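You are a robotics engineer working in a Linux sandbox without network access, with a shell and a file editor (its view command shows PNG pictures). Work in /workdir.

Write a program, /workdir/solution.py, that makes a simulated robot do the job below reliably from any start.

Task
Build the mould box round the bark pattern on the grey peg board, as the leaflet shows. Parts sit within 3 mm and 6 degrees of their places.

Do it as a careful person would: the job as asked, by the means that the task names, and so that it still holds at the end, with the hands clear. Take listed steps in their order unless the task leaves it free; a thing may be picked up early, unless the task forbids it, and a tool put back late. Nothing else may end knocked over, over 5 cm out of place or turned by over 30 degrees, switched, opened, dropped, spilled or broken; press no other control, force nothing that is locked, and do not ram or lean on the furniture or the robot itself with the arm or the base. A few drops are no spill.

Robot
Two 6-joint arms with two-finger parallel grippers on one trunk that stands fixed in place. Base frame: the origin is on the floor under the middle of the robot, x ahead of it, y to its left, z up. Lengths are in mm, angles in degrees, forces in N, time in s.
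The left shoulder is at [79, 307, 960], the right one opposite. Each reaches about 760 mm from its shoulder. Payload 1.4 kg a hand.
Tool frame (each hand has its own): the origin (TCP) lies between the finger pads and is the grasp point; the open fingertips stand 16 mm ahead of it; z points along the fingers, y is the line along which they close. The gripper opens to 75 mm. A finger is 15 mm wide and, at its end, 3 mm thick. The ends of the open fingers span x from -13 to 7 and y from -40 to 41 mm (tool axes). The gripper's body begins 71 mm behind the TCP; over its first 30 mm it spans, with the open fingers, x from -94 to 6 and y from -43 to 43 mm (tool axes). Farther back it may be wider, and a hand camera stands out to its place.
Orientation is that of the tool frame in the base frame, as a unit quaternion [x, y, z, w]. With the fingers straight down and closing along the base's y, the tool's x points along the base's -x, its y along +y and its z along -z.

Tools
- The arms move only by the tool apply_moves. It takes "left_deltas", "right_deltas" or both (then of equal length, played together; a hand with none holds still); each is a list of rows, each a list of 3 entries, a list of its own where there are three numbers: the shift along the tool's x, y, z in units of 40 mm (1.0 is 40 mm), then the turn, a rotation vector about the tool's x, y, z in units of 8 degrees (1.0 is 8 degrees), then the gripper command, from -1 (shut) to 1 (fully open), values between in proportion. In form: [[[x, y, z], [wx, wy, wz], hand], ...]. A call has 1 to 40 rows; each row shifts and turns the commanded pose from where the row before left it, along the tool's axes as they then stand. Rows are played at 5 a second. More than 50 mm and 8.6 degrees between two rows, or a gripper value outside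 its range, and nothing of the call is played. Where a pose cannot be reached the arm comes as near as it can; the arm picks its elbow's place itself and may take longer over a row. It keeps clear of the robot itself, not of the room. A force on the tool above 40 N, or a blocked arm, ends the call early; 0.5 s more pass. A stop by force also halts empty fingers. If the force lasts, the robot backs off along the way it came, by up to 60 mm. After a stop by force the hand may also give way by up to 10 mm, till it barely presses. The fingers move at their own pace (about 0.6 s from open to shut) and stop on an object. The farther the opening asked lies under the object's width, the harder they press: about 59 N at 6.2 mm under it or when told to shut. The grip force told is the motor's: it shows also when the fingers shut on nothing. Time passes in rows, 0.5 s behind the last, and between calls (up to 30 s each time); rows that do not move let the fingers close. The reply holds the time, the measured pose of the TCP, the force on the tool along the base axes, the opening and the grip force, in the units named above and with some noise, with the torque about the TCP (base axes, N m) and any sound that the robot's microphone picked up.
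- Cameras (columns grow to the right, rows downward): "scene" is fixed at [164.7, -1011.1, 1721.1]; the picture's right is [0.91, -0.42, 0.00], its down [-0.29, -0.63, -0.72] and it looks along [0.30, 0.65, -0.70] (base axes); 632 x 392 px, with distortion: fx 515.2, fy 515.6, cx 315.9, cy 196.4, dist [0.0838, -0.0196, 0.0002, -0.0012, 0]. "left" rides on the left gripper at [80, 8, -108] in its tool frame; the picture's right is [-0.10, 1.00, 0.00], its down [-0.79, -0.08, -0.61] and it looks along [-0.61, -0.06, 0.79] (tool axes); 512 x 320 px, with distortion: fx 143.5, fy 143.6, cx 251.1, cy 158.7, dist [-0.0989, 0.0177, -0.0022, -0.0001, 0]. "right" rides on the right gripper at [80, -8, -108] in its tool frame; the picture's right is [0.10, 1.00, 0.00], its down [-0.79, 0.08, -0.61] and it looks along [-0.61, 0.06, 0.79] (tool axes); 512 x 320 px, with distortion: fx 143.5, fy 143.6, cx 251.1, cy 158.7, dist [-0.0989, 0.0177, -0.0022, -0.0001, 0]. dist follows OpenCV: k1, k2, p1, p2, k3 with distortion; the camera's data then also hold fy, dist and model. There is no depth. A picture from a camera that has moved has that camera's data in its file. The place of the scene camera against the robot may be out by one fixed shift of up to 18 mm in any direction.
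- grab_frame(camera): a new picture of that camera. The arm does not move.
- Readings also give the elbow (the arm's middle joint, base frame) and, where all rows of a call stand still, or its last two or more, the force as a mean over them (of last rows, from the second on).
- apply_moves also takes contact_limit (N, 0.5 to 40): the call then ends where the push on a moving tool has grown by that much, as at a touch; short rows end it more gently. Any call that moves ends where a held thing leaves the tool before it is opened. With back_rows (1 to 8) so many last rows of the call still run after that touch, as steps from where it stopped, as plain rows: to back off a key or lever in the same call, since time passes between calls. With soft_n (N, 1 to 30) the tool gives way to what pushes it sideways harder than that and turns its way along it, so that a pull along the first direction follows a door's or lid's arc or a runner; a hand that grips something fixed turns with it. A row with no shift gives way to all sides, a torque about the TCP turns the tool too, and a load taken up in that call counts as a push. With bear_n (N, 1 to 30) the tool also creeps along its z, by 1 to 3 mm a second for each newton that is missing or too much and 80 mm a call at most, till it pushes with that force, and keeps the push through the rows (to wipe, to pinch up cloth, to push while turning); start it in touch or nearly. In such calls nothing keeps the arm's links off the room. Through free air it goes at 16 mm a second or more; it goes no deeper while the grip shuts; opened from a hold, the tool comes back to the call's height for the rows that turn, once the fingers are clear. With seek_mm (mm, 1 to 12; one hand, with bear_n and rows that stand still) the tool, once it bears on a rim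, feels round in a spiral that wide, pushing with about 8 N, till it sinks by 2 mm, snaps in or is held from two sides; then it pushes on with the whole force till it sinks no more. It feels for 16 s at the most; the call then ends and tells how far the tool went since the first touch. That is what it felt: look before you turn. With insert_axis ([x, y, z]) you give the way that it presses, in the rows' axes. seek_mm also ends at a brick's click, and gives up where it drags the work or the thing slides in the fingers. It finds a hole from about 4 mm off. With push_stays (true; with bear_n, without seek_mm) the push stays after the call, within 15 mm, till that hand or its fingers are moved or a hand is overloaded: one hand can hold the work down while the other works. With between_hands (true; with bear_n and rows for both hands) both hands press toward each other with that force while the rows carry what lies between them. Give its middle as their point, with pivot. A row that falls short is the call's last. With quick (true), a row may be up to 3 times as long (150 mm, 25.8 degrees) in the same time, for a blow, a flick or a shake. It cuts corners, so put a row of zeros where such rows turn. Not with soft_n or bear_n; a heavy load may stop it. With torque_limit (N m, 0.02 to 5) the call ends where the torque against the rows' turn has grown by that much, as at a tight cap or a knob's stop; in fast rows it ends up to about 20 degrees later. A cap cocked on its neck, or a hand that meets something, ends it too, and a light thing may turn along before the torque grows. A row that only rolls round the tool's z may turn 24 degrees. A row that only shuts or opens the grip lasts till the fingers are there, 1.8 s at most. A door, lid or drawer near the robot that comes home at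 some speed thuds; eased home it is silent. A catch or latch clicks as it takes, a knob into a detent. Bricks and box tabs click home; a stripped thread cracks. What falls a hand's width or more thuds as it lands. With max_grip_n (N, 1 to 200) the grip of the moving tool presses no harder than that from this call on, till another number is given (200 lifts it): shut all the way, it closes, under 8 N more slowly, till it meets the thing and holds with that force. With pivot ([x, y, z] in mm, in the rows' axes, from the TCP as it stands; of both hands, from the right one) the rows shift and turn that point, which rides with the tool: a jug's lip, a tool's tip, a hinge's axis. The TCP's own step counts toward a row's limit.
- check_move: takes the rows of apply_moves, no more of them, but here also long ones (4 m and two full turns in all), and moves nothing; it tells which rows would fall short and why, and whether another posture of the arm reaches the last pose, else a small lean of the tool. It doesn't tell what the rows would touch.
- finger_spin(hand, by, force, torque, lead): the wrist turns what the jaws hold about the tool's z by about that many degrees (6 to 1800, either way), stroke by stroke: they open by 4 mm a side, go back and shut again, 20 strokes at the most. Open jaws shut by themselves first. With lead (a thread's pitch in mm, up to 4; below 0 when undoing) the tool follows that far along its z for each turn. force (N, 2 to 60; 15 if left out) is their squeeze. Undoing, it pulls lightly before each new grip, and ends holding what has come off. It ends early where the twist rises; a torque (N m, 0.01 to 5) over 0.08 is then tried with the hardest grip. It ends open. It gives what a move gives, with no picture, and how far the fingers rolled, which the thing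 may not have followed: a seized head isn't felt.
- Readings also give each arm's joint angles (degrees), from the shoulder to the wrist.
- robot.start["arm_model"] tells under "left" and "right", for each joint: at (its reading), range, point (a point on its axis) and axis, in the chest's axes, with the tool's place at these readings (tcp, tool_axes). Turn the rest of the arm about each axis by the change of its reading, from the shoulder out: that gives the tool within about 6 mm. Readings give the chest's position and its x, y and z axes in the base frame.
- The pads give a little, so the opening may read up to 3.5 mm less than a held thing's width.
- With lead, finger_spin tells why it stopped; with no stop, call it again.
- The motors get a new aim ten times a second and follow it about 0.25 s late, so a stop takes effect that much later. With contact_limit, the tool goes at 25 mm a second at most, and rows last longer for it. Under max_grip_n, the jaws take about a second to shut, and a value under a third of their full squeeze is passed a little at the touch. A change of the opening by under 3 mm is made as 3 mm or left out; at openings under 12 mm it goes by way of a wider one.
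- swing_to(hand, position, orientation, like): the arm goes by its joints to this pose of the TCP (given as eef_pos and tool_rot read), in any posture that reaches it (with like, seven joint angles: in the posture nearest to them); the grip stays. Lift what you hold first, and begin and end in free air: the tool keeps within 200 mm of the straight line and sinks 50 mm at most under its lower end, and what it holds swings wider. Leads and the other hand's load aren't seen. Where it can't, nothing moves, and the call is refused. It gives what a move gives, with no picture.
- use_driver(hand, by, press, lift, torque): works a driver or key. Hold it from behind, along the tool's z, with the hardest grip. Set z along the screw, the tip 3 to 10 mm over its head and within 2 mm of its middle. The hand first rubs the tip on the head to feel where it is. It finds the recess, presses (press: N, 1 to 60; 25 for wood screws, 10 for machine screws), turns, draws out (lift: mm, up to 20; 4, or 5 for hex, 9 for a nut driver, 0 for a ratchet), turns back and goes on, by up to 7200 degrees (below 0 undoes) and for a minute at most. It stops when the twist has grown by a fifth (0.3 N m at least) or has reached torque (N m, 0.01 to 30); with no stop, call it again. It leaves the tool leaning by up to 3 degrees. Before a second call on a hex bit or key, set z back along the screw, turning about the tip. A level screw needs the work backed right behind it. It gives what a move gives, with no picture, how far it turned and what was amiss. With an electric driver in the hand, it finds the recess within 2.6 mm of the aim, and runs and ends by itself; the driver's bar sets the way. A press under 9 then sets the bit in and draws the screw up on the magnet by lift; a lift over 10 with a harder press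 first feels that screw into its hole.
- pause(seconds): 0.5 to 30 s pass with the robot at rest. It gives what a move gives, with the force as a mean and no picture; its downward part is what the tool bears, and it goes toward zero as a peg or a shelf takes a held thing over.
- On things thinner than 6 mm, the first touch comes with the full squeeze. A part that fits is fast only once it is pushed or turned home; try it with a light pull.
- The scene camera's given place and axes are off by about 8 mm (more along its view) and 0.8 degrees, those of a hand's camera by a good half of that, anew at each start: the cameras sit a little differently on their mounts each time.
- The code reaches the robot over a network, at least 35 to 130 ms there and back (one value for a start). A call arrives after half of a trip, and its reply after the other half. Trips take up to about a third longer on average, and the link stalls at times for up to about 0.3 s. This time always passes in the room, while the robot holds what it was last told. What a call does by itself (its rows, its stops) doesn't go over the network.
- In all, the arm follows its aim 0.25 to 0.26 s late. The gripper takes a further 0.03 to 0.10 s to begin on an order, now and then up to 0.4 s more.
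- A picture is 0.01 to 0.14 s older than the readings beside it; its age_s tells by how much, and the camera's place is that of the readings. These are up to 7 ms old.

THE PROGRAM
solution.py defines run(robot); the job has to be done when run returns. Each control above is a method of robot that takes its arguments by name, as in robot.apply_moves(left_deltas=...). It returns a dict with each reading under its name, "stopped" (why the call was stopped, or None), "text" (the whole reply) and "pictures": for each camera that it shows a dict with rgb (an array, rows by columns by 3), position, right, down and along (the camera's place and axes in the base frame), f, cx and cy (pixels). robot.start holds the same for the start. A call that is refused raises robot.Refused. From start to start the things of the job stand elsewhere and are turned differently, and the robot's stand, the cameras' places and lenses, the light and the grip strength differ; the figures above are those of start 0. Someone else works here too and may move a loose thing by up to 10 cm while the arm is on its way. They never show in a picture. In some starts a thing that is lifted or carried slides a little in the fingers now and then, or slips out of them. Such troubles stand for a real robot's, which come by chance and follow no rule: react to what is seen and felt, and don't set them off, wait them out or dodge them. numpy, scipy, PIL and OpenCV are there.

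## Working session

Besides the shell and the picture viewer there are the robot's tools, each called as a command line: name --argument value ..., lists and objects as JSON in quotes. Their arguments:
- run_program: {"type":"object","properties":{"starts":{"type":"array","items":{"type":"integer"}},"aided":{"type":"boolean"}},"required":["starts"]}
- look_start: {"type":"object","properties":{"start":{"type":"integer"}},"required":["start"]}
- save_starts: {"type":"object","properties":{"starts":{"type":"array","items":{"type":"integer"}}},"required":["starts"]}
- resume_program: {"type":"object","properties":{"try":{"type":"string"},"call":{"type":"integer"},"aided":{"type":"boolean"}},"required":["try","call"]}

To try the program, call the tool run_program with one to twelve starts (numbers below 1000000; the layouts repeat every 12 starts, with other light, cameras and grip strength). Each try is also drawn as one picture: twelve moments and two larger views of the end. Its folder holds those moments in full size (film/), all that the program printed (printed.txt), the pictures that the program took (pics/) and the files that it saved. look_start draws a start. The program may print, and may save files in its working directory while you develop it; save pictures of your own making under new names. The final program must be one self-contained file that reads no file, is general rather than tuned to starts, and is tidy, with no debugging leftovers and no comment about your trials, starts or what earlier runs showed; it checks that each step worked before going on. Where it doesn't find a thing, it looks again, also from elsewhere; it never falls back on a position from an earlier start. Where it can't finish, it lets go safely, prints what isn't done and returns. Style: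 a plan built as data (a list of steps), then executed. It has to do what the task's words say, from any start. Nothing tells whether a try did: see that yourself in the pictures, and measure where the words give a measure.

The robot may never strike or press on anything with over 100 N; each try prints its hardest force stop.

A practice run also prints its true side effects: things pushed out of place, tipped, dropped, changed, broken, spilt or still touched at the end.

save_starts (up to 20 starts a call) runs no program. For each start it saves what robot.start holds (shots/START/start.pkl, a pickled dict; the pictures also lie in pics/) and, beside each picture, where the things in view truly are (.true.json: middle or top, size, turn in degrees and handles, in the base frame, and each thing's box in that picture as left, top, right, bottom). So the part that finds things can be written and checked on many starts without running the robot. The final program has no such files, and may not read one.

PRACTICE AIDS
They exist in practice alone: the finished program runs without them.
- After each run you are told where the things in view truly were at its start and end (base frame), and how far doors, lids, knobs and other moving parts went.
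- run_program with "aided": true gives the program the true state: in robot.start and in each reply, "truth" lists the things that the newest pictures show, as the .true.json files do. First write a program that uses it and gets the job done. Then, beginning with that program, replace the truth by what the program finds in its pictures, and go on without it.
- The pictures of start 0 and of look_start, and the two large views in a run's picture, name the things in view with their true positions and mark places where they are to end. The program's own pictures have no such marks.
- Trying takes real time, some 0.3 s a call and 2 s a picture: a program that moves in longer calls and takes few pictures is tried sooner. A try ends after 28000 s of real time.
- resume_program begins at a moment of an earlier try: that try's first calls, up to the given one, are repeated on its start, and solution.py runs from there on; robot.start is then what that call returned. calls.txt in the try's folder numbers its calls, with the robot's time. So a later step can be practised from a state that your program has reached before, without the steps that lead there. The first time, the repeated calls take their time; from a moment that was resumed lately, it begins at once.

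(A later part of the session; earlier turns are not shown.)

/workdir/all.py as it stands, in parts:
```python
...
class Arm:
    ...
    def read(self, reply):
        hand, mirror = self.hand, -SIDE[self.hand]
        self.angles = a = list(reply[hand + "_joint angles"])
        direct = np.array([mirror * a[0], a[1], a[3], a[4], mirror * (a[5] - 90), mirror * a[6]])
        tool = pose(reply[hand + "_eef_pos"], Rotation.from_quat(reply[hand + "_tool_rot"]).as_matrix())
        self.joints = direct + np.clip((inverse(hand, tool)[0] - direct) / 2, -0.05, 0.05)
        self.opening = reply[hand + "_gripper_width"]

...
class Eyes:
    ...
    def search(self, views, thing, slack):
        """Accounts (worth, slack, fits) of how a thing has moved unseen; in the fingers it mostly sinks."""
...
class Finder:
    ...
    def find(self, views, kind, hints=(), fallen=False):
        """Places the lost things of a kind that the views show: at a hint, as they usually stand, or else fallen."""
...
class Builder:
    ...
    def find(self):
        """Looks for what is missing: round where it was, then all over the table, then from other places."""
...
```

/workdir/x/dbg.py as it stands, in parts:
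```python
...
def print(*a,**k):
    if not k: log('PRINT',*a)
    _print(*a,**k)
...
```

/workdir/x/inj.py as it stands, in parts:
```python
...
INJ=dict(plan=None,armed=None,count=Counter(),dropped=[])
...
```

View /workdir/v/a.png

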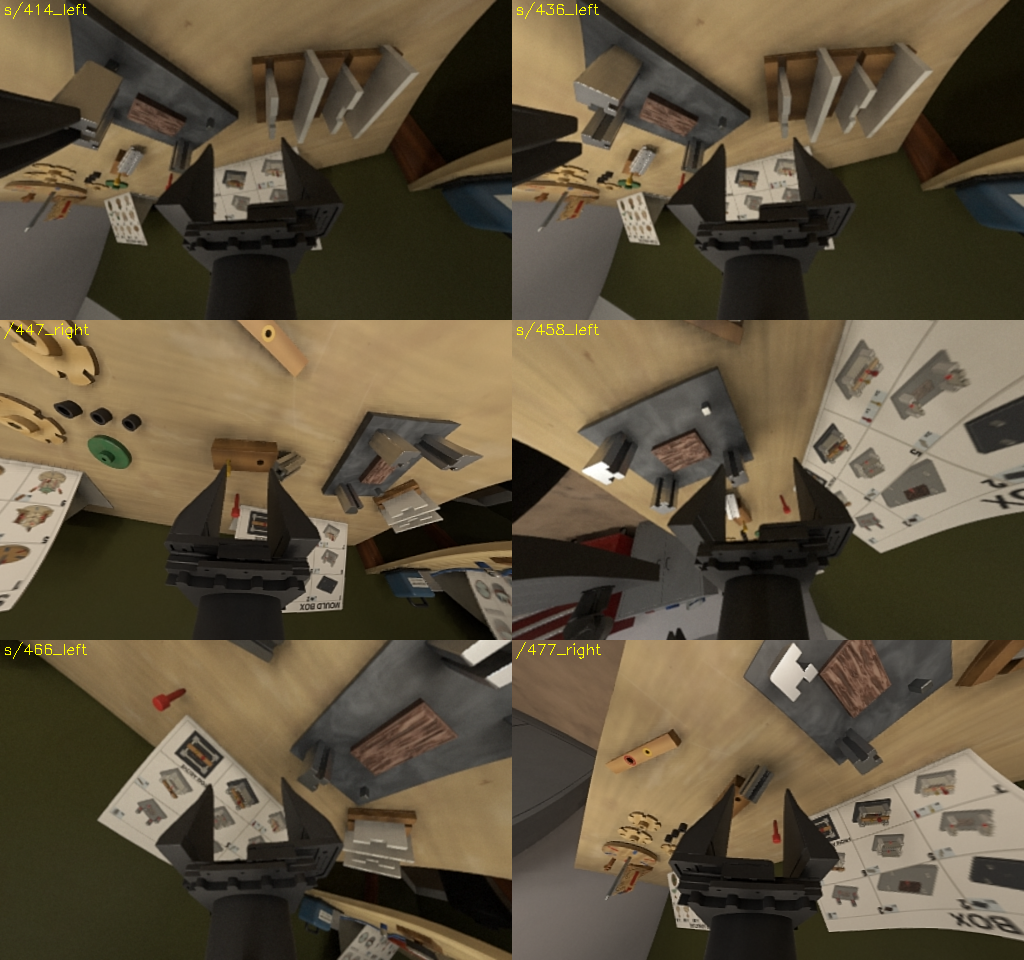

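```bash
cd /workdir; cat x/inj.py; python3 - <<'E'
import glob,re
for d in sorted(glob.glob('runs/02[2-9]_*')):
    try: L=open(d+'/debug.txt').read().split('\n')
    except: continue
    ok='is built' in open(d+'/printed.txt').read()
    pick=''
    for i,l in enumerate(L):
        if 'PICK' in l: pick=' '.join(l.split()[3:5]);pl=l;c0=int(l[1:].split()[0])
        if 'hold' in l: c0=int(l[1:].split()[0])
        if '!!' in l and 'left the tool' in l or 'INJ' in l:
            t=next((x[x.find('{'):x.find('}')] for x in L[i:i+25] if ' truth ' in x),'')
            print(d[5:],ok,pick,'+%d'%(int(l[1:].split()[0])-c0),re.findall(r'row \d+|INJ.*',l),re.search(r'\[([^\]]*)\] yaw',pl).group(1),t)
E
```

```text
# ======== development only: lets parts fall in practice, to try the recovery
INJ=dict(plan=None,armed=None,count=Counter(),dropped=[])
GROUPS=[['post','post','notched wall','long wall','pattern'],['bridge','sprue pin','vent pin','sprue pin','vent pin']]
def _plan():
    rng=np.random.default_rng(int(np.asarray(TAP.start['pictures']['scene']['rgb']).sum())%99991);INJ['rng']=rng
    INJ['plan']=[(k,int(rng.integers(LOOKS[k].count))) for k in (g[rng.integers(len(g))] for g in GROUPS)];log('PRINT injections',INJ['plan'])
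def _picked(s,r,m):
    if INJ['plan'] is None: _plan()
    k=m.thing.kind;n=sum(t.seat is not None for t in s.world.of_kind(k))
    if (k,n) in INJ['plan']: INJ['plan'].remove((k,n));INJ['armed']=(m.arm,m.width,int(INJ['rng'].integers(3,8)));INJ['dropped'].append(m.thing)
wrap(Builder,'pick',after=_picked)
def _moves(s,**k):
    f=Tap.__getattr__(s,'apply_moves')
    if INJ['armed'] and (key:=INJ['armed'][0].hand+'_deltas') in k:
        arm,width,n=INJ['armed'];INJ['armed']=None;z=[0,0,0]
        o=dict(f(**{key:k[key][:n]+[[z,z,grip_for(width+7)]]*2+[[z,z,-1]]*2}));o['stopped']='stopped: (practice drop) the held thing left the tool'
        log('   !! injected drop',arm.tool[:3,3]);return o
    return f(**k)
Tap.apply_moves=_moves
def _done(s,r,t,seat,play):
    if INJ['plan']==[] and all(t.seat is not None for t in INJ['dropped']) and s.of_kind(INJ['dropped'][-1].kind)[0].seat is not None: raise Stuck('(practice) all drops recovered')
wrap(World,'fasten',after=_done)
022_start42 True post11 right +4 ['row 5']  673.4 -327.2  739.8 {'centre': [686.0, -413.0, 773.0], 'yaw': -132.0, 'tilt': 0
022_start45 True pattern6 right +5 ['row 9'] 339.   69.7 737.7 {'centre': [401.0, -3.0, 749.0], 'yaw': -104.0, 'tilt': 0
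024_start66 False post12 right +4 ['row 5']  690.9 -412.1  738.8 {'centre': [670.0, -329.0, 773.0], 'yaw': -98.0, 'tilt': 0
024_start70 False post12 right +4 ['row 5']  557.  -187.6  738.1 {'centre': [549.0, -253.0, 755.0], 'yaw': -54.0, 'tilt': 90
024_start70 False post12 right +4 ['row 5'] 369.1   4.3 752.9 {'centre': [317.0, -31.0, 755.0], 'yaw': -99.0, 'tilt': 90
025_start66 False post11 right +11 ['row 7']  758.6 -403.1  752.6 
025_start66 False post11 right +4 ['row 5'] 420.9  60.9 738.4 {'centre': [433.0, 67.0, 773.0], 'yaw': 156.0, 'tilt': 0
026_start76 False longW1 right +12 ['row 5']  494.2 -329.8  799.2 {'centre': [566.0, 91.0, 793.0], 'yaw': 23.0, 'tilt': 0
026_start79 False post12 right +4 ['row 4'] 637.1 -77.9 738.  {'centre': [628.0, -80.0, 773.0], 'yaw': -148.0, 'tilt': 0
026_start82 False post10 right +4 ['row 4']  407.5 -495.9  736.6 {'centre': [376.0, -486.0, 755.0], 'yaw': 135.0, 'tilt': 90
026_start83 False post11 right +4 ['row 4']  345.8 -261.5  737.6 {'centre': [326.0, -271.0, 755.0], 'yaw': -102.0, 'tilt': 90
027_start84 False post10 right +5 ['row 8']  660.6 -135.2  738.6 {'centre': [561.0, 221.0, 777.0], 'yaw': -2.0, 'tilt': 0
027_start94 True pattern6 right +4 ['row 4'] 353.4 100.8 739.  {'centre': [343.0, 98.0, 749.0], 'yaw': 48.0, 'tilt': 0
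028_start96 True post11 right +4 ['row 6']  686.1 -339.8  739.8 {'centre': [689.0, -265.0, 755.0], 'yaw': -176.0, 'tilt': 90
028_start98 False post12 right +4 ['row 6']  692.1 -114.8  740.1 {'centre': [621.0, -27.0, 755.0], 'yaw': 173.0, 'tilt': 90
028_start98 False post9 right +43 ['row 5'] 339.4 -98.5 738.6 
028_start99 True post9 right +4 ['row 5']  580.3 -404.8  739.7 {'centre': [554.0, -399.0, 755.0], 'yaw': -83.0, 'tilt': 90
```

```bash
cd /workdir; grep -n "def search_pose" -A32 src/c_vision.py | cut -d- -f2-; sed -n 150,215p src/b_shapes.py; grep -n "def resting" -A14 src/b_shapes.py | cut -d- -f2-; grep -n "def upright" -A4 src/*.py; grep -n "def side_up" -A5 src/*.py; cat sv.py | head -30
```

```text
138:def search_pose(sights, shape, poses, spread, rng):
    """The move of a shape within a spread (a covariance) that suits all views, and how wide the search began."""
    root, total, move, widest = np.linalg.cholesky(spread + 1e-9 * np.eye(6)), np.zeros(6), EYE, 0.0
    for width in (1.5, 0.7, 0.35, 0.17, 0.08):
        draws = np.r_[np.zeros((1, 6)), rng.normal(size=(1200, 6)) * width]
        scores, count, coarsest = 0, 0, 0
        for sight, T in zip(sights, poses):
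            points = edge_points(sight, shape, T @ move)
            if len(points) >= 8:
                J = pixel_jacobian(sight.view, T @ move, points.place) @ root
                blurred = width * np.median(norm(np.einsum("ni,nij->nj", points.normal, J)))
                scale = 0.7 if blurred < 3 else 1.4 if blurred < 7 else 2.8
                shifts = (draws @ J.reshape(-1, 6).T).reshape(len(draws), -1, 2)
                scores += edge_scores(sight.view, points, shifts, scale) * np.sqrt(len(points))
                count, coarsest = count + np.sqrt(len(points)), max(coarsest, blurred)
        widest = max(widest, coarsest)
        if coarsest < 0.5:
            break
        best = draws[np.argmax(scores / count - 0.002 * norm(total + draws) ** 2)]
        move, total = move @ twist(root @ best), total + best
    return move, widest


def edge_offsets(view, points, reach):
    """For each point, the offsets along its normal of the three strongest colour edges."""
    steps = np.arange(-reach - 1, reach + 1.01, 0.5)
    line = points.uv[:, None] + steps[None, :, None] * points.normal[:, None]
    along = points.normal[:, None, ::-1] * [1, -1]
    profile = sum(sample(view.colour, line + k * along) for k in (-0.8, 0, 0.8)) / 3
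    slope = norm(profile[:, 2:] - profile[:, :-2])
    inner = slope[:, 1:-1]
    peaks = np.where((inner >= slope[:, :-2]) & (inner > slope[:, 2:]), inner, 0)
    order, rows = np.argsort(-peaks, 1)[:, :3], np.arange(len(points))[:, None]
SIDES = rx(0), rx(90), ry(90), ry(-90), rx(-90), rx(180)


def side_up(T):
    """The one of the SIDES that a pose comes nearest to."""
    return max(SIDES, key=lambda side: side[2] @ T[2, :3])


@dataclass
class Looks:
    """How many there are of a kind; lightness, blueness and redness of its upper face, with their deviations;
    the least turn about z that leaves it looking the same; the sides it may lie on; its height in its holder."""
    count: int
    colour: tuple
    deviation: tuple
    turn: int
    sides: tuple = SIDES[:1]
    holder: float = 0.0

    def match(self, colour):
        light = np.maximum(colour[..., 0], 0.05)
        off = np.stack([np.log(light / self.colour[0]), colour[..., 1] / light - self.colour[1],
                        colour[..., 2] / light - self.colour[2]], -1) / self.deviation
        return 1 / (1 + (norm(off) / 2) ** 4)


LOOKS = {
    "board": Looks(1, (0.62, 0.48, 0), (0.2, 0.07, 0.05), 180),
    "long wall": Looks(2, (1.42, 0.35, 0), (0.17, 0.07, 0.05), 180, SIDES[:3], 6),
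    "notched wall": Looks(2, (1.42, 0.35, 0), (0.17, 0.07, 0.05), 180, SIDES, 6),
    "rack": Looks(1, (0.48, -0.3, 0.17), (0.3, 0.1, 0.05), 180),
    "pattern": Looks(1, (0.63, 0.02, 0.25), (0.25, 0.08, 0.06), 180),
    "pin block": Looks(1, (0.71, -0.36, 0.18), (0.17, 0.08, 0.04), 180),
    "bridge": Looks(1, (1.02, -0.25, 0.09), (0.15, 0.07, 0.04), 360, SIDES[:2] + SIDES[4:]),
    "post": Looks(4, (0.85, 0.35, 0), (0.55, 0.09, 0.05), 360, SIDES),
    "sprue pin": Looks(1, (0.6, -0.85, 1.4), (0.4, 0.3, 0.4), 15, SIDES),
    "vent pin": Looks(1, (0.95, -0.68, -0.25), (0.35, 0.2, 0.09), 15, SIDES, 5),
}


@cache
def rests(kind):
    """A kind's poses on each of its sides, centred over the origin, grouped by the size they then have."""
    sizes, known = {}, set()
    for side, quarter in product(LOOKS[kind].sides, (0, 90, 180, 270)):
        T, size = SHAPES[kind].resting(rz(quarter) @ side)
        look = min(tuple(np.rint(9 * T[:3, :3] @ rz(angle)).ravel()) for angle in range(0, 360, LOOKS[kind].turn))
        if size[0] >= size[1] and look not in known:
            known.add(look)
            sizes.setdefault(tuple(size), []).append(T)
    return list(sizes.items())


@cache
def twins(kind):
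    """The poses, in a kind's own frame, in which it fills the same room but looks different; its own comes first."""
    poses = rests(kind)[0][1]
    return [inv(poses[0]) @ T for T in poses]


# A finger's outline as its camera sees it: tool x, distance outward from the pad, tool z.
FINGER_INNER = np.array([[-4.0, 0.3, 16.3], [-12.2, 0.2, 7.6], [-17.5, 0.4, 2.0], [-22.8, 0.8, -3.6],
                         [-30.8, 1.5, -11.7], [-38.2, 2.0, -20.6], [-42.5, 2.2, -26.8]])
FINGER_OUTER = np.array([[6.8, 2.6, 15.5], [6.9, 3.7, 7.2], [6.9, 4.9, -0.3], [7.0, 7.4, -10.7], [7.0, 9.0, -17.3],
                         [7.1, 12.9, -26.0], [7.1, 16.2, -34.0], [7.2, 21.1, -45.3], [7.3, 23.0, -53.3],
                         [7.3, 24.2, -60.0]])
66:    def resting(self, turn):
        """The pose in which it lies, turned so, on the origin; and its size then."""
        low, high = np.sort(list(product(*self.bulk.T)) @ turn.T, 0)[[0, -1]]
        tilt = twist(self.slope * np.r_[0, 0, -0.1 * norm(turn[:2, 2]), np.cross(turn[:, 2], UP)])
        return tilt @ pose(-np.r_[(low + high)[:2] / 2, low[2]], turn), np.round(high - low, 1)


def joined(shapes_and_poses):
    """One shape from several that stand square to each other."""
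    edges, boxes = [], []
    for shape, T in shapes_and_poses:
        R = T[:3, :3]
        edges += zip(apply(T, shape.start), apply(T, shape.end), shape.face @ R.T, shape.other @ R.T,
                     shape.kind, shape.trust)
        boxes += list(np.sort(apply(pose(T[:3, 3], rz(90 * round(heading(R[:, 0]) / 90))), shape.boxes), 1))
src/a_geometry.py:106:def upright(T):
src/a_geometry.py-107-    return T[2, 2] > 0.8
src/a_geometry.py-108-
src/a_geometry.py-109-
src/a_geometry.py-110-def downward(yaw, pitch):
src/b_shapes.py:153:def side_up(T):
src/b_shapes.py-154-    """The one of the SIDES that a pose comes nearest to."""
src/b_shapes.py-155-    return max(SIDES, key=lambda side: side[2] @ T[2, :3])
src/b_shapes.py-156-
src/b_shapes.py-157-
src/b_shapes.py-158-@dataclass
"""replays the first survey of runs: sv.py RUN.."""
from show import *
class Done(Exception): pass
def replay(run):
    P=load(run)[:14];it=iter(P);cur={}
    class R:
        def pause(s,seconds): return None
        def grab_frame(s,camera): return {'pictures':{camera:cur['e']['pic']}}
    def ainit(s,robot,world,hand): s.world,s.hand,s.load,s.setbacks,s.joints,s.command,s.opening=world,hand,None,[],inverse(hand,PARK[hand])[0],inverse(hand,PARK[hand])[0],75.
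    Arm.__init__=ainit;Arm.read=lambda s,r:None
    b=Builder(R())
    def travel(arm,goal):
        e=next(it,None)
        if e is None: raise Done
        cur['e']=e
        for a in b.arms: a.joints=a.command=inverse(a.hand,PARK[a.hand])[0]
        arm.joints,arm.command,arm.opening=e['joints'],e['joints']+e['lag'],e['opening']
    b.traffic.travel=travel;t0=time.time()
    try: b.find()
    except Done: pass
    w=b.world;T=truths(P);out=[];worst=0
    for t in w.things:
        c=[x for x in T if KIND[x['name']]==t.kind]
        if t.lost: out.append('LOST '+t.kind);continue
        if not c: continue
        p=w.pose(t);x=min(c,key=lambda x:norm(np.array(x['centre'][:2])-p[:2,3]));d=norm(np.array(x['centre'][:2])-p[:2,3]);worst=max(worst,d)
        per=LOOKS[t.kind].turn;a=(heading(p[:3,0])-x['yaw']+per/2)%per-per/2
        if t.kind=='bridge': a=(a+90)%180-90
        if d>10 or abs(a)>5 and per>20 or not upright(p): out.append('%s d%.0f a%.0f up%d'%(t.kind,d,a,upright(p)))
    print(run,'worst %.0f'%worst,out,'%.0fs'%(time.time()-t0),flush=True)
```

```bash
cd /workdir && cmp solution.py final_v1.py && echo same && wc -l solution.py src/* && ls runs | tail -30
```

```text
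same
  2437 solution.py
   194 src/a_geometry.py
   239 src/b_shapes.py
   227 src/c_vision.py
   236 src/d_world.py
   183 src/e_arm.py
   204 src/f_eyes.py
   423 src/g_planning.py
   184 src/h_finding.py
    83 src/i_traffic.py
   464 src/j_job.py
  4874 total
028_start106
028_start107
028_start96
028_start97
028_start98
028_start99
029_start108
029_start109
029_start110
029_start111
029_start112
029_start113
029_start114
029_start115
029_start116
029_start117
029_start118
029_start119
030_start120
030_start121
030_start122
030_start123
030_start124
030_start125
030_start126
030_start127
030_start128
030_start129
030_start130
030_start131
```

```bash
cd /workdir && cat src/g_planning.py
```

```text
# -------------------------------------------------------------------------- planning

X, Y, Z = np.eye(3)


class Part:
    """How a kind of part is taken and seated.

    sites: (point, closing direction, width, how far the TCP stays back from the point, cost).
    turn: the least turn about z that leaves it fit for its seat; grasps of one family differ only by such turns.
    depth: how far it sinks into its seat.  play: how closely the seat holds it.
    sides: how it can be set down.  flip: the pose that is as good upside down, if there is one.
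    """

    def __init__(self, sites, turn, depth, play, sides=SIDES, flip=None):
        self.depth, self.play, self.sides = depth, play, sides
        self.same = np.array([pose(turn=rz(angle)) @ T for T in [EYE, flip][:1 + (flip is not None)]
                              for angle in range(0, 360, turn)])
        grasps, families = [], {}
        for (point, closing, width, back, cost), side, angle in product(sites, (1, -1), range(0, 360, 5)):
            y = side * closing
            z = twist(np.r_[0, 0, 0, y * angle])[:3, :3] @ np.cross(y, X if y[2] else Z)
            grasp = pose(point - back * z, np.c_[np.cross(y, z), y, z])
            family = min(map(tuple, np.rint(self.same @ grasp * 96.7).reshape(-1, 16).tolist()))
            grasps.append((grasp, width, cost, families.setdefault(family, len(grasps))))
        self.grasps, self.widths, self.costs, self.families = map(np.array, zip(*grasps))

    def kin(self, moves):
        """The moves, each with every grasp of its family."""
        return [replace(move, grasp=grasp) for move in moves for grasp in self.grasps[self.families == move.family]]


def pin_part(head):
    sites = [((0, 0, z), rz(a)[:, 1], head, back, cost) for a in range(0, 180, 15)
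             for z, back, cost in ((60, 3, 0), (61, 8, 0.4), (64, 8, 1.2), (60, 12, 1.6), (60, 15, 9), (60, 17, 12))]
    return Part(sites, 15, PIN_NECK, [1.2, 1.2, 1, 2, 2, 30], sides=SIDES[2:4])


def wall_part(faces, edges, flip=None):
    sites = [((x, 0, z), Y, 9, 0, abs(x) / 30 + abs(z - 34) / 12) for x, z in faces]
    sites += [((x, 0, 31), Z, 62, back, 3 + back / 10 + abs(x) / 30) for x in edges for back in (13.5, 16)]
    return Part(sites, 180, 66, [0.7, 0.4, 0.15, 0.5, 0.15, 0.5], flip=flip)


PARTS = {
    "pattern": Part([((0, 0, z), Y, 52, 16, z / 5 - 1) for z in (4.5, 6, 8)], 180, 8, [0.6, 0.6, 0.2, 0.3, 0.3, 1]),
    "post": Part([((0, 0, z), rz(angle)[:, 0], width, back, (abs(z - 36) + back) / 14 + 14 * (width > 30))
                  for angle, width in ((0, 30), (90, 30), (45, 41), (135, 42.5))
                  for z, back in ((36, 0), (50, 0), (57, 0), (57, 6), (56, 11), (46, 6), (33, 6), (20, 6))],
                 360, 22, [0.35, 0.35, 0.15, 0.25, 0.25, 1.3]),
    "notched wall": wall_part([(0, 34), (0, 45), (0, 50), (-12, 51), (12, 51), *product((-22, 22), (36, 53))],
                              (-27, 27)),
    "long wall": wall_part(product((-30, 0, 30), (8, 15, 31, 47, 54)), (-25, 0, 25), pose([0, 0, 62], rx(180))),
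    "bridge": Part([((x, 0, z), Y, 24, 10, abs(x) / 30 + z / 5 - 2) for x in (-50, -25, 0, 25, 50)
                    for z in (11, 13)], 180, 8, [1.2, 0.7, 0.3, 0.4, 0.2, 0.5]),
    "sprue pin": pin_part(21.5),
    "vent pin": pin_part(13.5),
}
PEG_HANDLES = Part([((x, y, 37), axis, 10, back, back / 8) for x, y in PEGS for axis in (X, Y) for back in (6, 9)],
                   360, 0, None)
ROOM_TO_TAKE, ROOM_TO_LEAVE, FOOT_RADIUS = 22, 14, 100
DETOUR, SETBACK = 5, 8
# The bench beside the table and the things on it: how far beyond the table's edge, and how much higher.
BENCH = np.array([[24, 140], [85, 220]])


def top_holds(rest, size):
    """Where the fingertips can stand on a part that rests so, to draw it along."""
    spans = np.where(size[:2] < size[:2].max(), 0.45, 0.32) * size[:2]
    holds = Part([((0, 0, size[2] + 5.5), way, 1 / (abs(way[:2]) / spans).max(), 17, 0)
                  for way in (rz(angle)[:, 0] for angle in range(0, 180, 15))], 180, 0, None)
    holds.grasps = inv(rest) @ holds.grasps
    return holds


@cache
def hand_points(hand, opening):
    """Points on the hand in the tool's frame, and the room each of them needs."""
    fingers, opening = [], min(opening, FULL_OPENING)
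    for z in (16, 11, 5, -2, -10, -20, -30, -42, -56, -70):
        thick = np.interp(-z, -FINGER_OUTER[:, 2], FINGER_OUTER[:, 1])
        for x, y in product(np.linspace(z - 20, 7, 3 + (20 - z) // 10), (0, thick)):
            fingers += [(x, side * (opening / 2 + y), z, 0 if z > -15 else 2) for side in (-1, 1)]
    body = np.r_[box_points([[-94, -48, -100], [6, 48, -71]], 14), box_points([[-74, -30, -200], [-14, 30, -100]], 20)]
    camera = apply(camera_mount(hand), [0, 0, -14])
    stalk = np.linspace(camera, [-14, 0, -140], 5)
    points = np.r_[fingers, np.c_[body, np.full(len(body), 7)], np.c_[stalk, [26, 14, 14, 14, 14]]]
    return points[:, :3], points[:, 3]


def arm_points(arm, joints):
    """Points on a whole arm, and the room each of them needs."""
    (_, upper, elbow, fore, wrist, _), _, tool = joint_frames(arm.hand, joints)
    links = np.r_[np.linspace(upper, elbow, 7), np.linspace(elbow, fore, 7), [wrist]]
    points, needs = hand_points(arm.hand, FULL_OPENING)
    return np.r_[links, apply(tool, points)[::-3]], np.r_[np.full(len(links), 62), needs[::-3] + 8]


def from_above(tools):
    """Whether the fingers point downward and close on the level."""
    return (tools[..., 2, 2] < -0.4) & (abs(tools[..., 2, 1]) < 0.15)


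def posture_cost(arm, tools, rise):
    """How awkward tool poses are; endless where the arm cannot get there from the rise above."""
    above = tools.copy()
    above[..., 2, 3] += rise
    margin = np.minimum(arm.margin(tools), arm.margin(above))
    pitch = np.arctan2(-tools[..., 2, 0], -tools[..., 2, 2]) / DEG
    cost = np.where(pitch > 15, (pitch - 15) / 25, (15 - pitch) / 22) ** 2 + 12 / np.maximum(margin, 1)
    cost = cost + SETBACK * arm.setbacks_near(tools)
    return np.where((margin > 3) & (tools[..., 2, 2] < -0.4), cost, np.inf)


def displaced(T, shifts, turns):
    """T shifted in every direction on the table, and turned."""
    return [(shift, turn, pose(T[:3, 3] + shift * rz(way)[:, 0], rz(turn) @ T[:3, :3]))
            for shift, way, turn in product(shifts, range(0, 360, 15), turns) if shift or not way]


@dataclass
class Move:
    """One grasp of a thing by one arm, and the pose that it takes the thing to."""
    cost: float
    thing: Thing = None
    arm: Arm = None
    grasp: np.ndarray = None
    width: float = None
    family: int = None
    target: np.ndarray = None
    seats: bool = False

    def dearer(self, cost, **changes):
        return replace(self, cost=self.cost + cost, **changes)


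NO_MOVE = Move(199)


def cheapest(moves):
    return min(moves + [NO_MOVE], key=lambda move: move.cost)


class Planner:
    """Chooses grasps; where no single one serves, the part is set down and taken anew."""

    def __init__(self, eyes):
        self.world, self.arms, self.bare = eyes.world, eyes.arms, eyes.bare
        self.table, self.table_end = self.world.table, eyes.table_end()
        self.standing = [(thing, self.world.pose(thing)) for thing in self.world.things if thing.stands]
        self.free_room = cache(self.free_room)

    def with_parts(self, kind_and_poses):
        """A planner for the time when these parts stand there too."""
        planner = copy(self)
        planner.standing = self.standing + [(Thing(kind, None), T) for kind, T in kind_and_poses]
        return planner

    def without(self, things):
        planner = copy(self)
        planner.standing = [item for item in self.standing if item[0] not in things]
        return planner

    def loose_parts(self):
        """The parts that could be set aside; the vent pin stands only in its block."""
        return [thing for thing in self.world.of_kind(*PARTS)
                if thing.stands and thing.seat is None and thing.kind != "vent pin"]

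    def crowding(self, move, T, spare):
        """The cost of the little room round the hand as it comes down on the thing at T."""
        tool = T @ move.grasp
        points, needs = hand_points(move.arm.hand, move.width + spare)
        tips = hand_points(move.arm.hand, move.width + 4)[0][points[:, 2] > 0]
        points = np.concatenate([apply(tool, points), apply(raised(tool, 22), points), apply(raised(tool, 1), tips)])
        needs = np.r_[needs, needs, np.zeros(len(tips))]
        height = points[:, 2] - needs - self.table
        beside = np.maximum(self.table_end + BENCH[:, :1] - points[:, 1] - needs / 2, height - BENCH[:, 1:])
        points, needs, room = points[height < 125], needs[height < 125], min(height.min() + 1, beside.min())
        for thing, place in [(move.thing, T)] + [item for item in self.standing if item[0] is not move.thing]:
            if room > 2 and len(points) and norm(place[:2, 3] - tool[:2, 3]) < 280:
                room = min(room, (distance(points, place, thing.shape.boxes) - needs).min() + 3 * (place is T))
        return np.inf if room < 2 else 5 / min(room, 10) - 0.5

    def grasps(self, thing, T, rise, spare, most=None, part=None):
        """The grasps of a thing at T that an arm reaches with room to spare, the best first."""
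        part, moves = part or PARTS.get(thing.kind, PEG_HANDLES), []
        tools = T @ part.grasps
        level = abs(tools[:, 2, 1]) < abs(tools[:, 2, 1]).min() + 0.15
        for arm in self.arms:
            costs = np.where(level, posture_cost(arm, tools, rise) + part.costs / 2, np.inf)
            fair = costs - SETBACK * arm.setbacks_near(tools) < 16
            moves += [Move(costs[g], thing, arm, part.grasps[g], part.widths[g], part.families[g])
                      for g in np.argsort(costs)[:most] if fair[g]]
        for move in moves:
            move.cost += self.crowding(move, T, spare)
        return sorted((move for move in moves if move.cost < np.inf), key=lambda move: move.cost)

    def takes(self, thing, most=None):
        return self.grasps(thing, self.world.pose(thing), 30, ROOM_TO_TAKE, most)

    def leaves(self, thing, seat, most=350):
        return self.grasps(thing, seat, PARTS[thing.kind].depth + 10, ROOM_TO_LEAVE, most)

    def route(self, takes, leaves, seat):
        """The best first move from these ways to take a thing to these ways to seat it."""
        if not takes or not leaves:
            return NO_MOVE
        best = {(leave.arm, leave.family): leave for leave in reversed(leaves)}
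        moves = [take.dearer(leave.cost, target=seat @ leave.grasp @ inv(take.grasp), seats=True)
                 for take in takes if (leave := best.get((take.arm, take.family)))]
        if cheapest(moves).cost > takes[0].cost + leaves[0].cost + DETOUR + 3:
            moves += self.detours(takes, leaves)
        return cheapest(moves)

    def next_move(self, things, seats):
        """Pairs things of one kind with open seats, and begins with the pair that the others would hinder most."""
        takes, leaves = [self.takes(thing) for thing in things], [self.leaves(things[0], seat) for seat in seats]
        moves = [[self.route(take, leave, seat) for leave, seat in zip(leaves, seats)] for take in takes]
        ranked = []
        for t, s in zip(*linear_sum_assignment([[move.cost for move in row] for row in moves])):
            if moves[t][s] is not NO_MOVE:
                later = self.with_parts([(things[t].kind, seat) for seat in seats if seat is not seats[s]])
                before = takes[t][0].cost + leaves[s][0].cost
                after = cheapest(later.takes(things[t], 350)).cost + cheapest(later.leaves(things[t], seats[s])).cost
                ranked.append((before - after + moves[t][s].cost / 10, moves[t][s]))
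        return min(ranked + [(np.inf, NO_MOVE)], key=lambda item: item[0])[1]

    def onward(self, held, seats, may_seat):
        """Where a thing can go as it is now held: to one of the seats, or else to the table for a new grasp."""
        part, held = PARTS[held.thing.kind], replace(held, cost=0, grasp=inv(held.thing.local), seats=False)
        move = cheapest([replace(held, target=T, seats=True, cost=self.crowding(held, T, ROOM_TO_LEAVE)
                                 + posture_cost(held.arm, T @ held.grasp, part.depth + 10))
                         for seat in seats for T in seat @ part.same if may_seat])
        leaves = [leave for seat in seats for leave in self.leaves(held.thing, seat)]
        if move.cost > 16 and leaves:
            move = cheapest([move] + self.detours([held], leaves))
        if move is NO_MOVE:
            return self.put_aside([held], part.sides + (self.world.pose(held.thing)[:3, :3],), np.zeros((1, 3)))
        return move

    def put_aside(self, takes, sides, avoid):
        """The easiest way to set a thing down far from some points, on one of the sides (the earlier the better)."""
        stages, room = zip(*(self.free_spots(takes[0].thing.shape, side, 3) for side in sides))
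        places, (costs, take) = np.concatenate(stages), self.easiest(takes, stages)
        away = norm(places[:, None, :2, 3] - avoid[:, :2]).min(1)
        total = costs + np.concatenate([cost + 3 * k for k, cost in enumerate(room)]) + (150 / away) ** 3
        moves = [replace(take[k], target=places[k], cost=total[k]) for k in np.argsort(total)[:60]]
        return cheapest([move.dearer(self.crowding(move, move.target, ROOM_TO_TAKE)) for move in moves])

    def clear_away(self, things, avoid):
        """The easiest move that takes one of the things, as it stands, away from some points."""
        return cheapest([self.put_aside(takes[:40], [self.world.pose(thing)[:3, :3]], avoid)
                         for thing in things if (takes := self.takes(thing))])

    def make_way(self, things, seats):
        """Sets aside a loose part that bars the way to the things or to their seats."""
        for thing in things:
            others = [other for other in self.loose_parts() if other is not thing]
            free, ends = self.without(others), []
            for seat in seats:
                takes, leaves = free.takes(thing), free.leaves(thing, seat)
                if (move := free.route(takes, leaves, seat)) is not NO_MOVE:
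                    ends = [(move, self.world.pose(thing), ROOM_TO_TAKE),
                            (move, move.target, ROOM_TO_LEAVE) if move.seats else (leaves[0], seat, ROOM_TO_LEAVE)]
                    break
            barring = [other for other in others
                       if any(self.without(set(others) - {other}).crowding(*end) == np.inf for end in ends)]
            hands = [apply(T @ move.grasp, BULGES) for move, T, _ in ends] + [T[None, :3, 3] for T in seats]
            if (move := self.clear_away(barring, np.concatenate(hands))) is not NO_MOVE:
                return move
        return NO_MOVE

    def detours(self, takes, leaves):
        """Good first moves by way of the table; a part that has fallen over may need three such stops."""
        thing = takes[0].thing
        part, standing = PARTS[thing.kind], upright(self.world.pose(thing))
        sides = part.sides[:1] if standing and upright(part.sides[0]) else part.sides
        stages, room = zip(*(self.free_spots(thing.shape, side, 2 if len(sides) == 1 else 4) for side in sides))
        places, room = np.concatenate(stages), np.concatenate(room) + DETOUR
        best = {(leave.arm, leave.family): leave for leave in sorted(leaves, key=lambda leave: -leave.cost)}
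        nexts = part.kin(replace(leave, thing=thing) for leave in best.values())
        turns = [Move(part.costs[g] / 2, thing, arm, part.grasps[g], part.widths[g], g)
                 for arm in self.arms for g in np.unique(part.families)[::2]]
        onward, after = self.easiest(nexts, stages)
        for _ in range(0 if standing else 2):
            further = [turn.dearer((self.stage_costs(turn, stages) + onward + room).min(initial=np.inf))
                       for turn in turns]
            onward, after = self.easiest(nexts + part.kin(move for move in further if move.cost < np.inf), stages)
        there, take = self.easiest(takes, stages)
        total, moves = there + onward + room, []
        for k in np.argsort(total)[:1500]:
            if len(moves) > 30 or total[k] == np.inf:
                break
            cost = total[k] + self.crowding(take[k], places[k], ROOM_TO_LEAVE)
            cost += self.crowding(after[k], places[k], ROOM_TO_TAKE)
            if cost < np.inf:
                moves.append(replace(take[k], cost=cost, target=places[k]))
        return moves

    def stage_costs(self, move, stages):
        """What a move costs with its thing at each of the poses, which come in one group for each side."""
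        points, needs = hand_points(move.arm.hand, move.width + ROOM_TO_TAKE)

        def costs(places):
            tool = places[0] @ move.grasp if len(places) else EYE
            if from_above(tool) and (apply(tool, points)[:, 2] - needs).min() > self.table + 1:
                return posture_cost(move.arm, places @ move.grasp, 35)
            return np.full(len(places), np.inf)

        return move.cost + np.concatenate([costs(places) for places in stages])

    def easiest(self, moves, stages):
        """For each of the poses: the least that one of the moves costs there, and that move."""
        least, chosen = np.inf, 0
        for k, move in enumerate(moves):
            costs = self.stage_costs(move, stages)
            least, chosen = np.minimum(least, costs), np.where(costs < least, k, chosen)
        return least, [moves[k] for k in chosen]

    def free_room(self):
        """A grid on the table, and the distance from each of its points to anything but bare table."""
        grid = level_grid(range(260, 640, 10), range(-420, 260, 10), self.table)
        points = grid.reshape(-1, 3)
        free = self.bare(points)
        for thing, T in self.standing:
            free &= np.min([distance(points + z * UP, T, thing.shape.boxes) for z in (8, 30)], 0) > 6
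        free = np.pad(free.reshape(grid.shape[:2]), 1).astype(np.uint8)
        return grid, 10 * cv2.distanceTransform(free, cv2.DIST_L2, 5)

    def free_spots(self, shape, side, stride):
        """Poses on the table with room round a part on that side, and a cost for little room or a narrow stand."""
        grid, room = self.free_room()
        spots = grid[::stride, ::stride][room[1:-1:stride, 1:-1:stride] > 20]
        rest, size = shape.resting(side)
        places = np.reshape([pose(p, rz(yaw)) @ rest for p in spots for yaw in range(0, 360, 15)], (-1, 4, 4))
        body = np.einsum("kij,nj->kni", places[:, :2, :3], shape.skin[::3]) + places[:, None, :2, 3]
        cells = np.clip(np.rint((body - grid[0, 0, :2]) / 10).astype(int) + 1, 0, np.array(room.shape[::-1]) - 1)
        gap = room[cells[..., 1], cells[..., 0]].min(1)
        return places[gap > 15], 40 / gap[gap > 15] + size[2] / size[:2].min() / 6

    def seat_grasps(self, board, wanted):
        """For each wanted seat: the tool poses there, in the board's frame, their costs and their rise."""
        planner, found, frame = copy(self), [], inv(self.world.pose(board))
        planner.standing = [item for item in self.standing if item[0] in self.world.assembly(board)[0]]
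        for kind, seats in wanted:
            part, thing = PARTS[kind], Thing(kind, None)
            for seat in seats:
                tools = seat @ part.grasps
                usable = np.nonzero(from_above(tools))[0]
                moves = [Move(0, thing, self.arms[0], part.grasps[g], part.widths[g]) for g in usable]
                costs = [planner.crowding(move, seat, ROOM_TO_LEAVE) for move in moves]
                found.append((frame @ tools[usable], costs + part.costs[usable] / 2, part.depth + 10))
            planner = planner.with_parts([(kind, seat) for seat in seats])
        return found

    def swept(self, thing, target):
        """Points that a thing passes over as it is drawn to a target, and the things that stand there."""
        now, group = self.world.pose(thing), self.world.assembly(thing)[0]
        heights = apply(now, thing.shape.skin)[:, 2]
        foot = thing.shape.skin[heights < heights.min() + 4]
        parts = np.linspace(0, 1, int(norm(target[:3, 3] - now[:3, 3]) / 25) + 4)[1:]
        points = np.concatenate([apply(between(now, target, part), foot) for part in parts])
        points[:, 2] = self.table + 8
        return points, [other for other, T in self.standing
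                        if other not in group and distance(points, T, other.shape.boxes).min() < 6]

    def clearing(self, thing, target):
        """The cost of clearing the way for a thing that is drawn to a target."""
        points, barring = self.swept(thing, target)
        if set(barring) - set(self.loose_parts()) or points[:, 1].max() > self.table_end + 10:
            return np.inf
        points = points[np.min([distance(points, T, other.shape.boxes) for other, T in self.standing], 0) > 22]
        return np.inf if len(points) and self.bare(points - 8 * UP).mean() < 0.8 else 2.5 * len(barring)

    def berth(self, board, home, wanted):
        """Where the board should stand for its seats to be in reach: here, or within 42 mm and 26 degrees of home."""
        now, grasps = self.world.pose(board), self.seat_grasps(board, wanted)

        def hardest(T):
            return max([min((posture_cost(arm, T @ tools, rise) + costs).min() for arm in self.arms)
                        for tools, costs, rise in grasps], default=0)

        if hardest(now) < 5.5:
            return now
        options = [(hardest(T) + shift / 35 + abs(turn) / 16, T)
                   for shift, turn, T in displaced(home, (0, 22, 33, 42), (-26, -20, -13, 0, 13, 20, 26))]
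        best, berth = 22, now
        for cost, T in sorted(options, key=lambda option: option[0]):
            if cost < best and (cost := cost + self.clearing(board, T)) < best:
                best, berth = cost, T
        return berth

    def slide(self, thing):
        """Draws a flat part that no hand can take, by the fingertips on its top, to where one can."""
        now, best = self.world.pose(thing), NO_MOVE
        rest, size = thing.shape.resting(side_up(now))
        if size[2] > 1.3 * size[:2].min() or (now @ inv(rest))[2, 3] > self.table + 6 or self.takes(thing):
            return NO_MOVE
        holds = self.grasps(thing, now, 30, 0, part=top_holds(rest, size))[:80]
        for shift, turn, T in displaced(now, range(30, 260, 30), (0, -20, 20)) if holds else ():
            effort = shift / 50 + abs(turn) / 20
            if effort + holds[0].cost < best.cost and self.clearing(thing, T) == 0:
                effort += cheapest(self.grasps(thing, T, 30, ROOM_TO_TAKE + 10, most=10)).cost
                moves = [hold.dearer(effort + posture_cost(hold.arm, T @ hold.grasp, 30), target=T) for hold in holds]
                moves = [move.dearer(self.crowding(move, T, 0)) for move in moves if move.cost < best.cost]
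                way = [between(now, T, done / shift) for done in range(15, shift, 15)]
                for move in sorted(moves, key=lambda move: move.cost):
                    if move.cost < best.cost and all(self.crowding(move, place, 0) < np.inf for place in way):
                        best = move
        return best

    def handle(self, board, berth):
        """The grasp of a peg by which the board follows most readily to its berth."""
        now = self.world.pose(board)
        dx, dy, *_, turn = untwist(inv(now) @ berth)
        sweep, moves = FOOT_RADIUS * turn * DEG, []
        for move in self.takes(board):
            x, y = move.grasp[:2, 3]
            lever = (FOOT_RADIUS * sweep - x * dy + y * dx) / norm([dx, dy, sweep])
            moves.append(move.dearer(abs(lever) / 12 + posture_cost(move.arm, berth @ move.grasp, 30), target=berth))
        return cheapest(moves)
```

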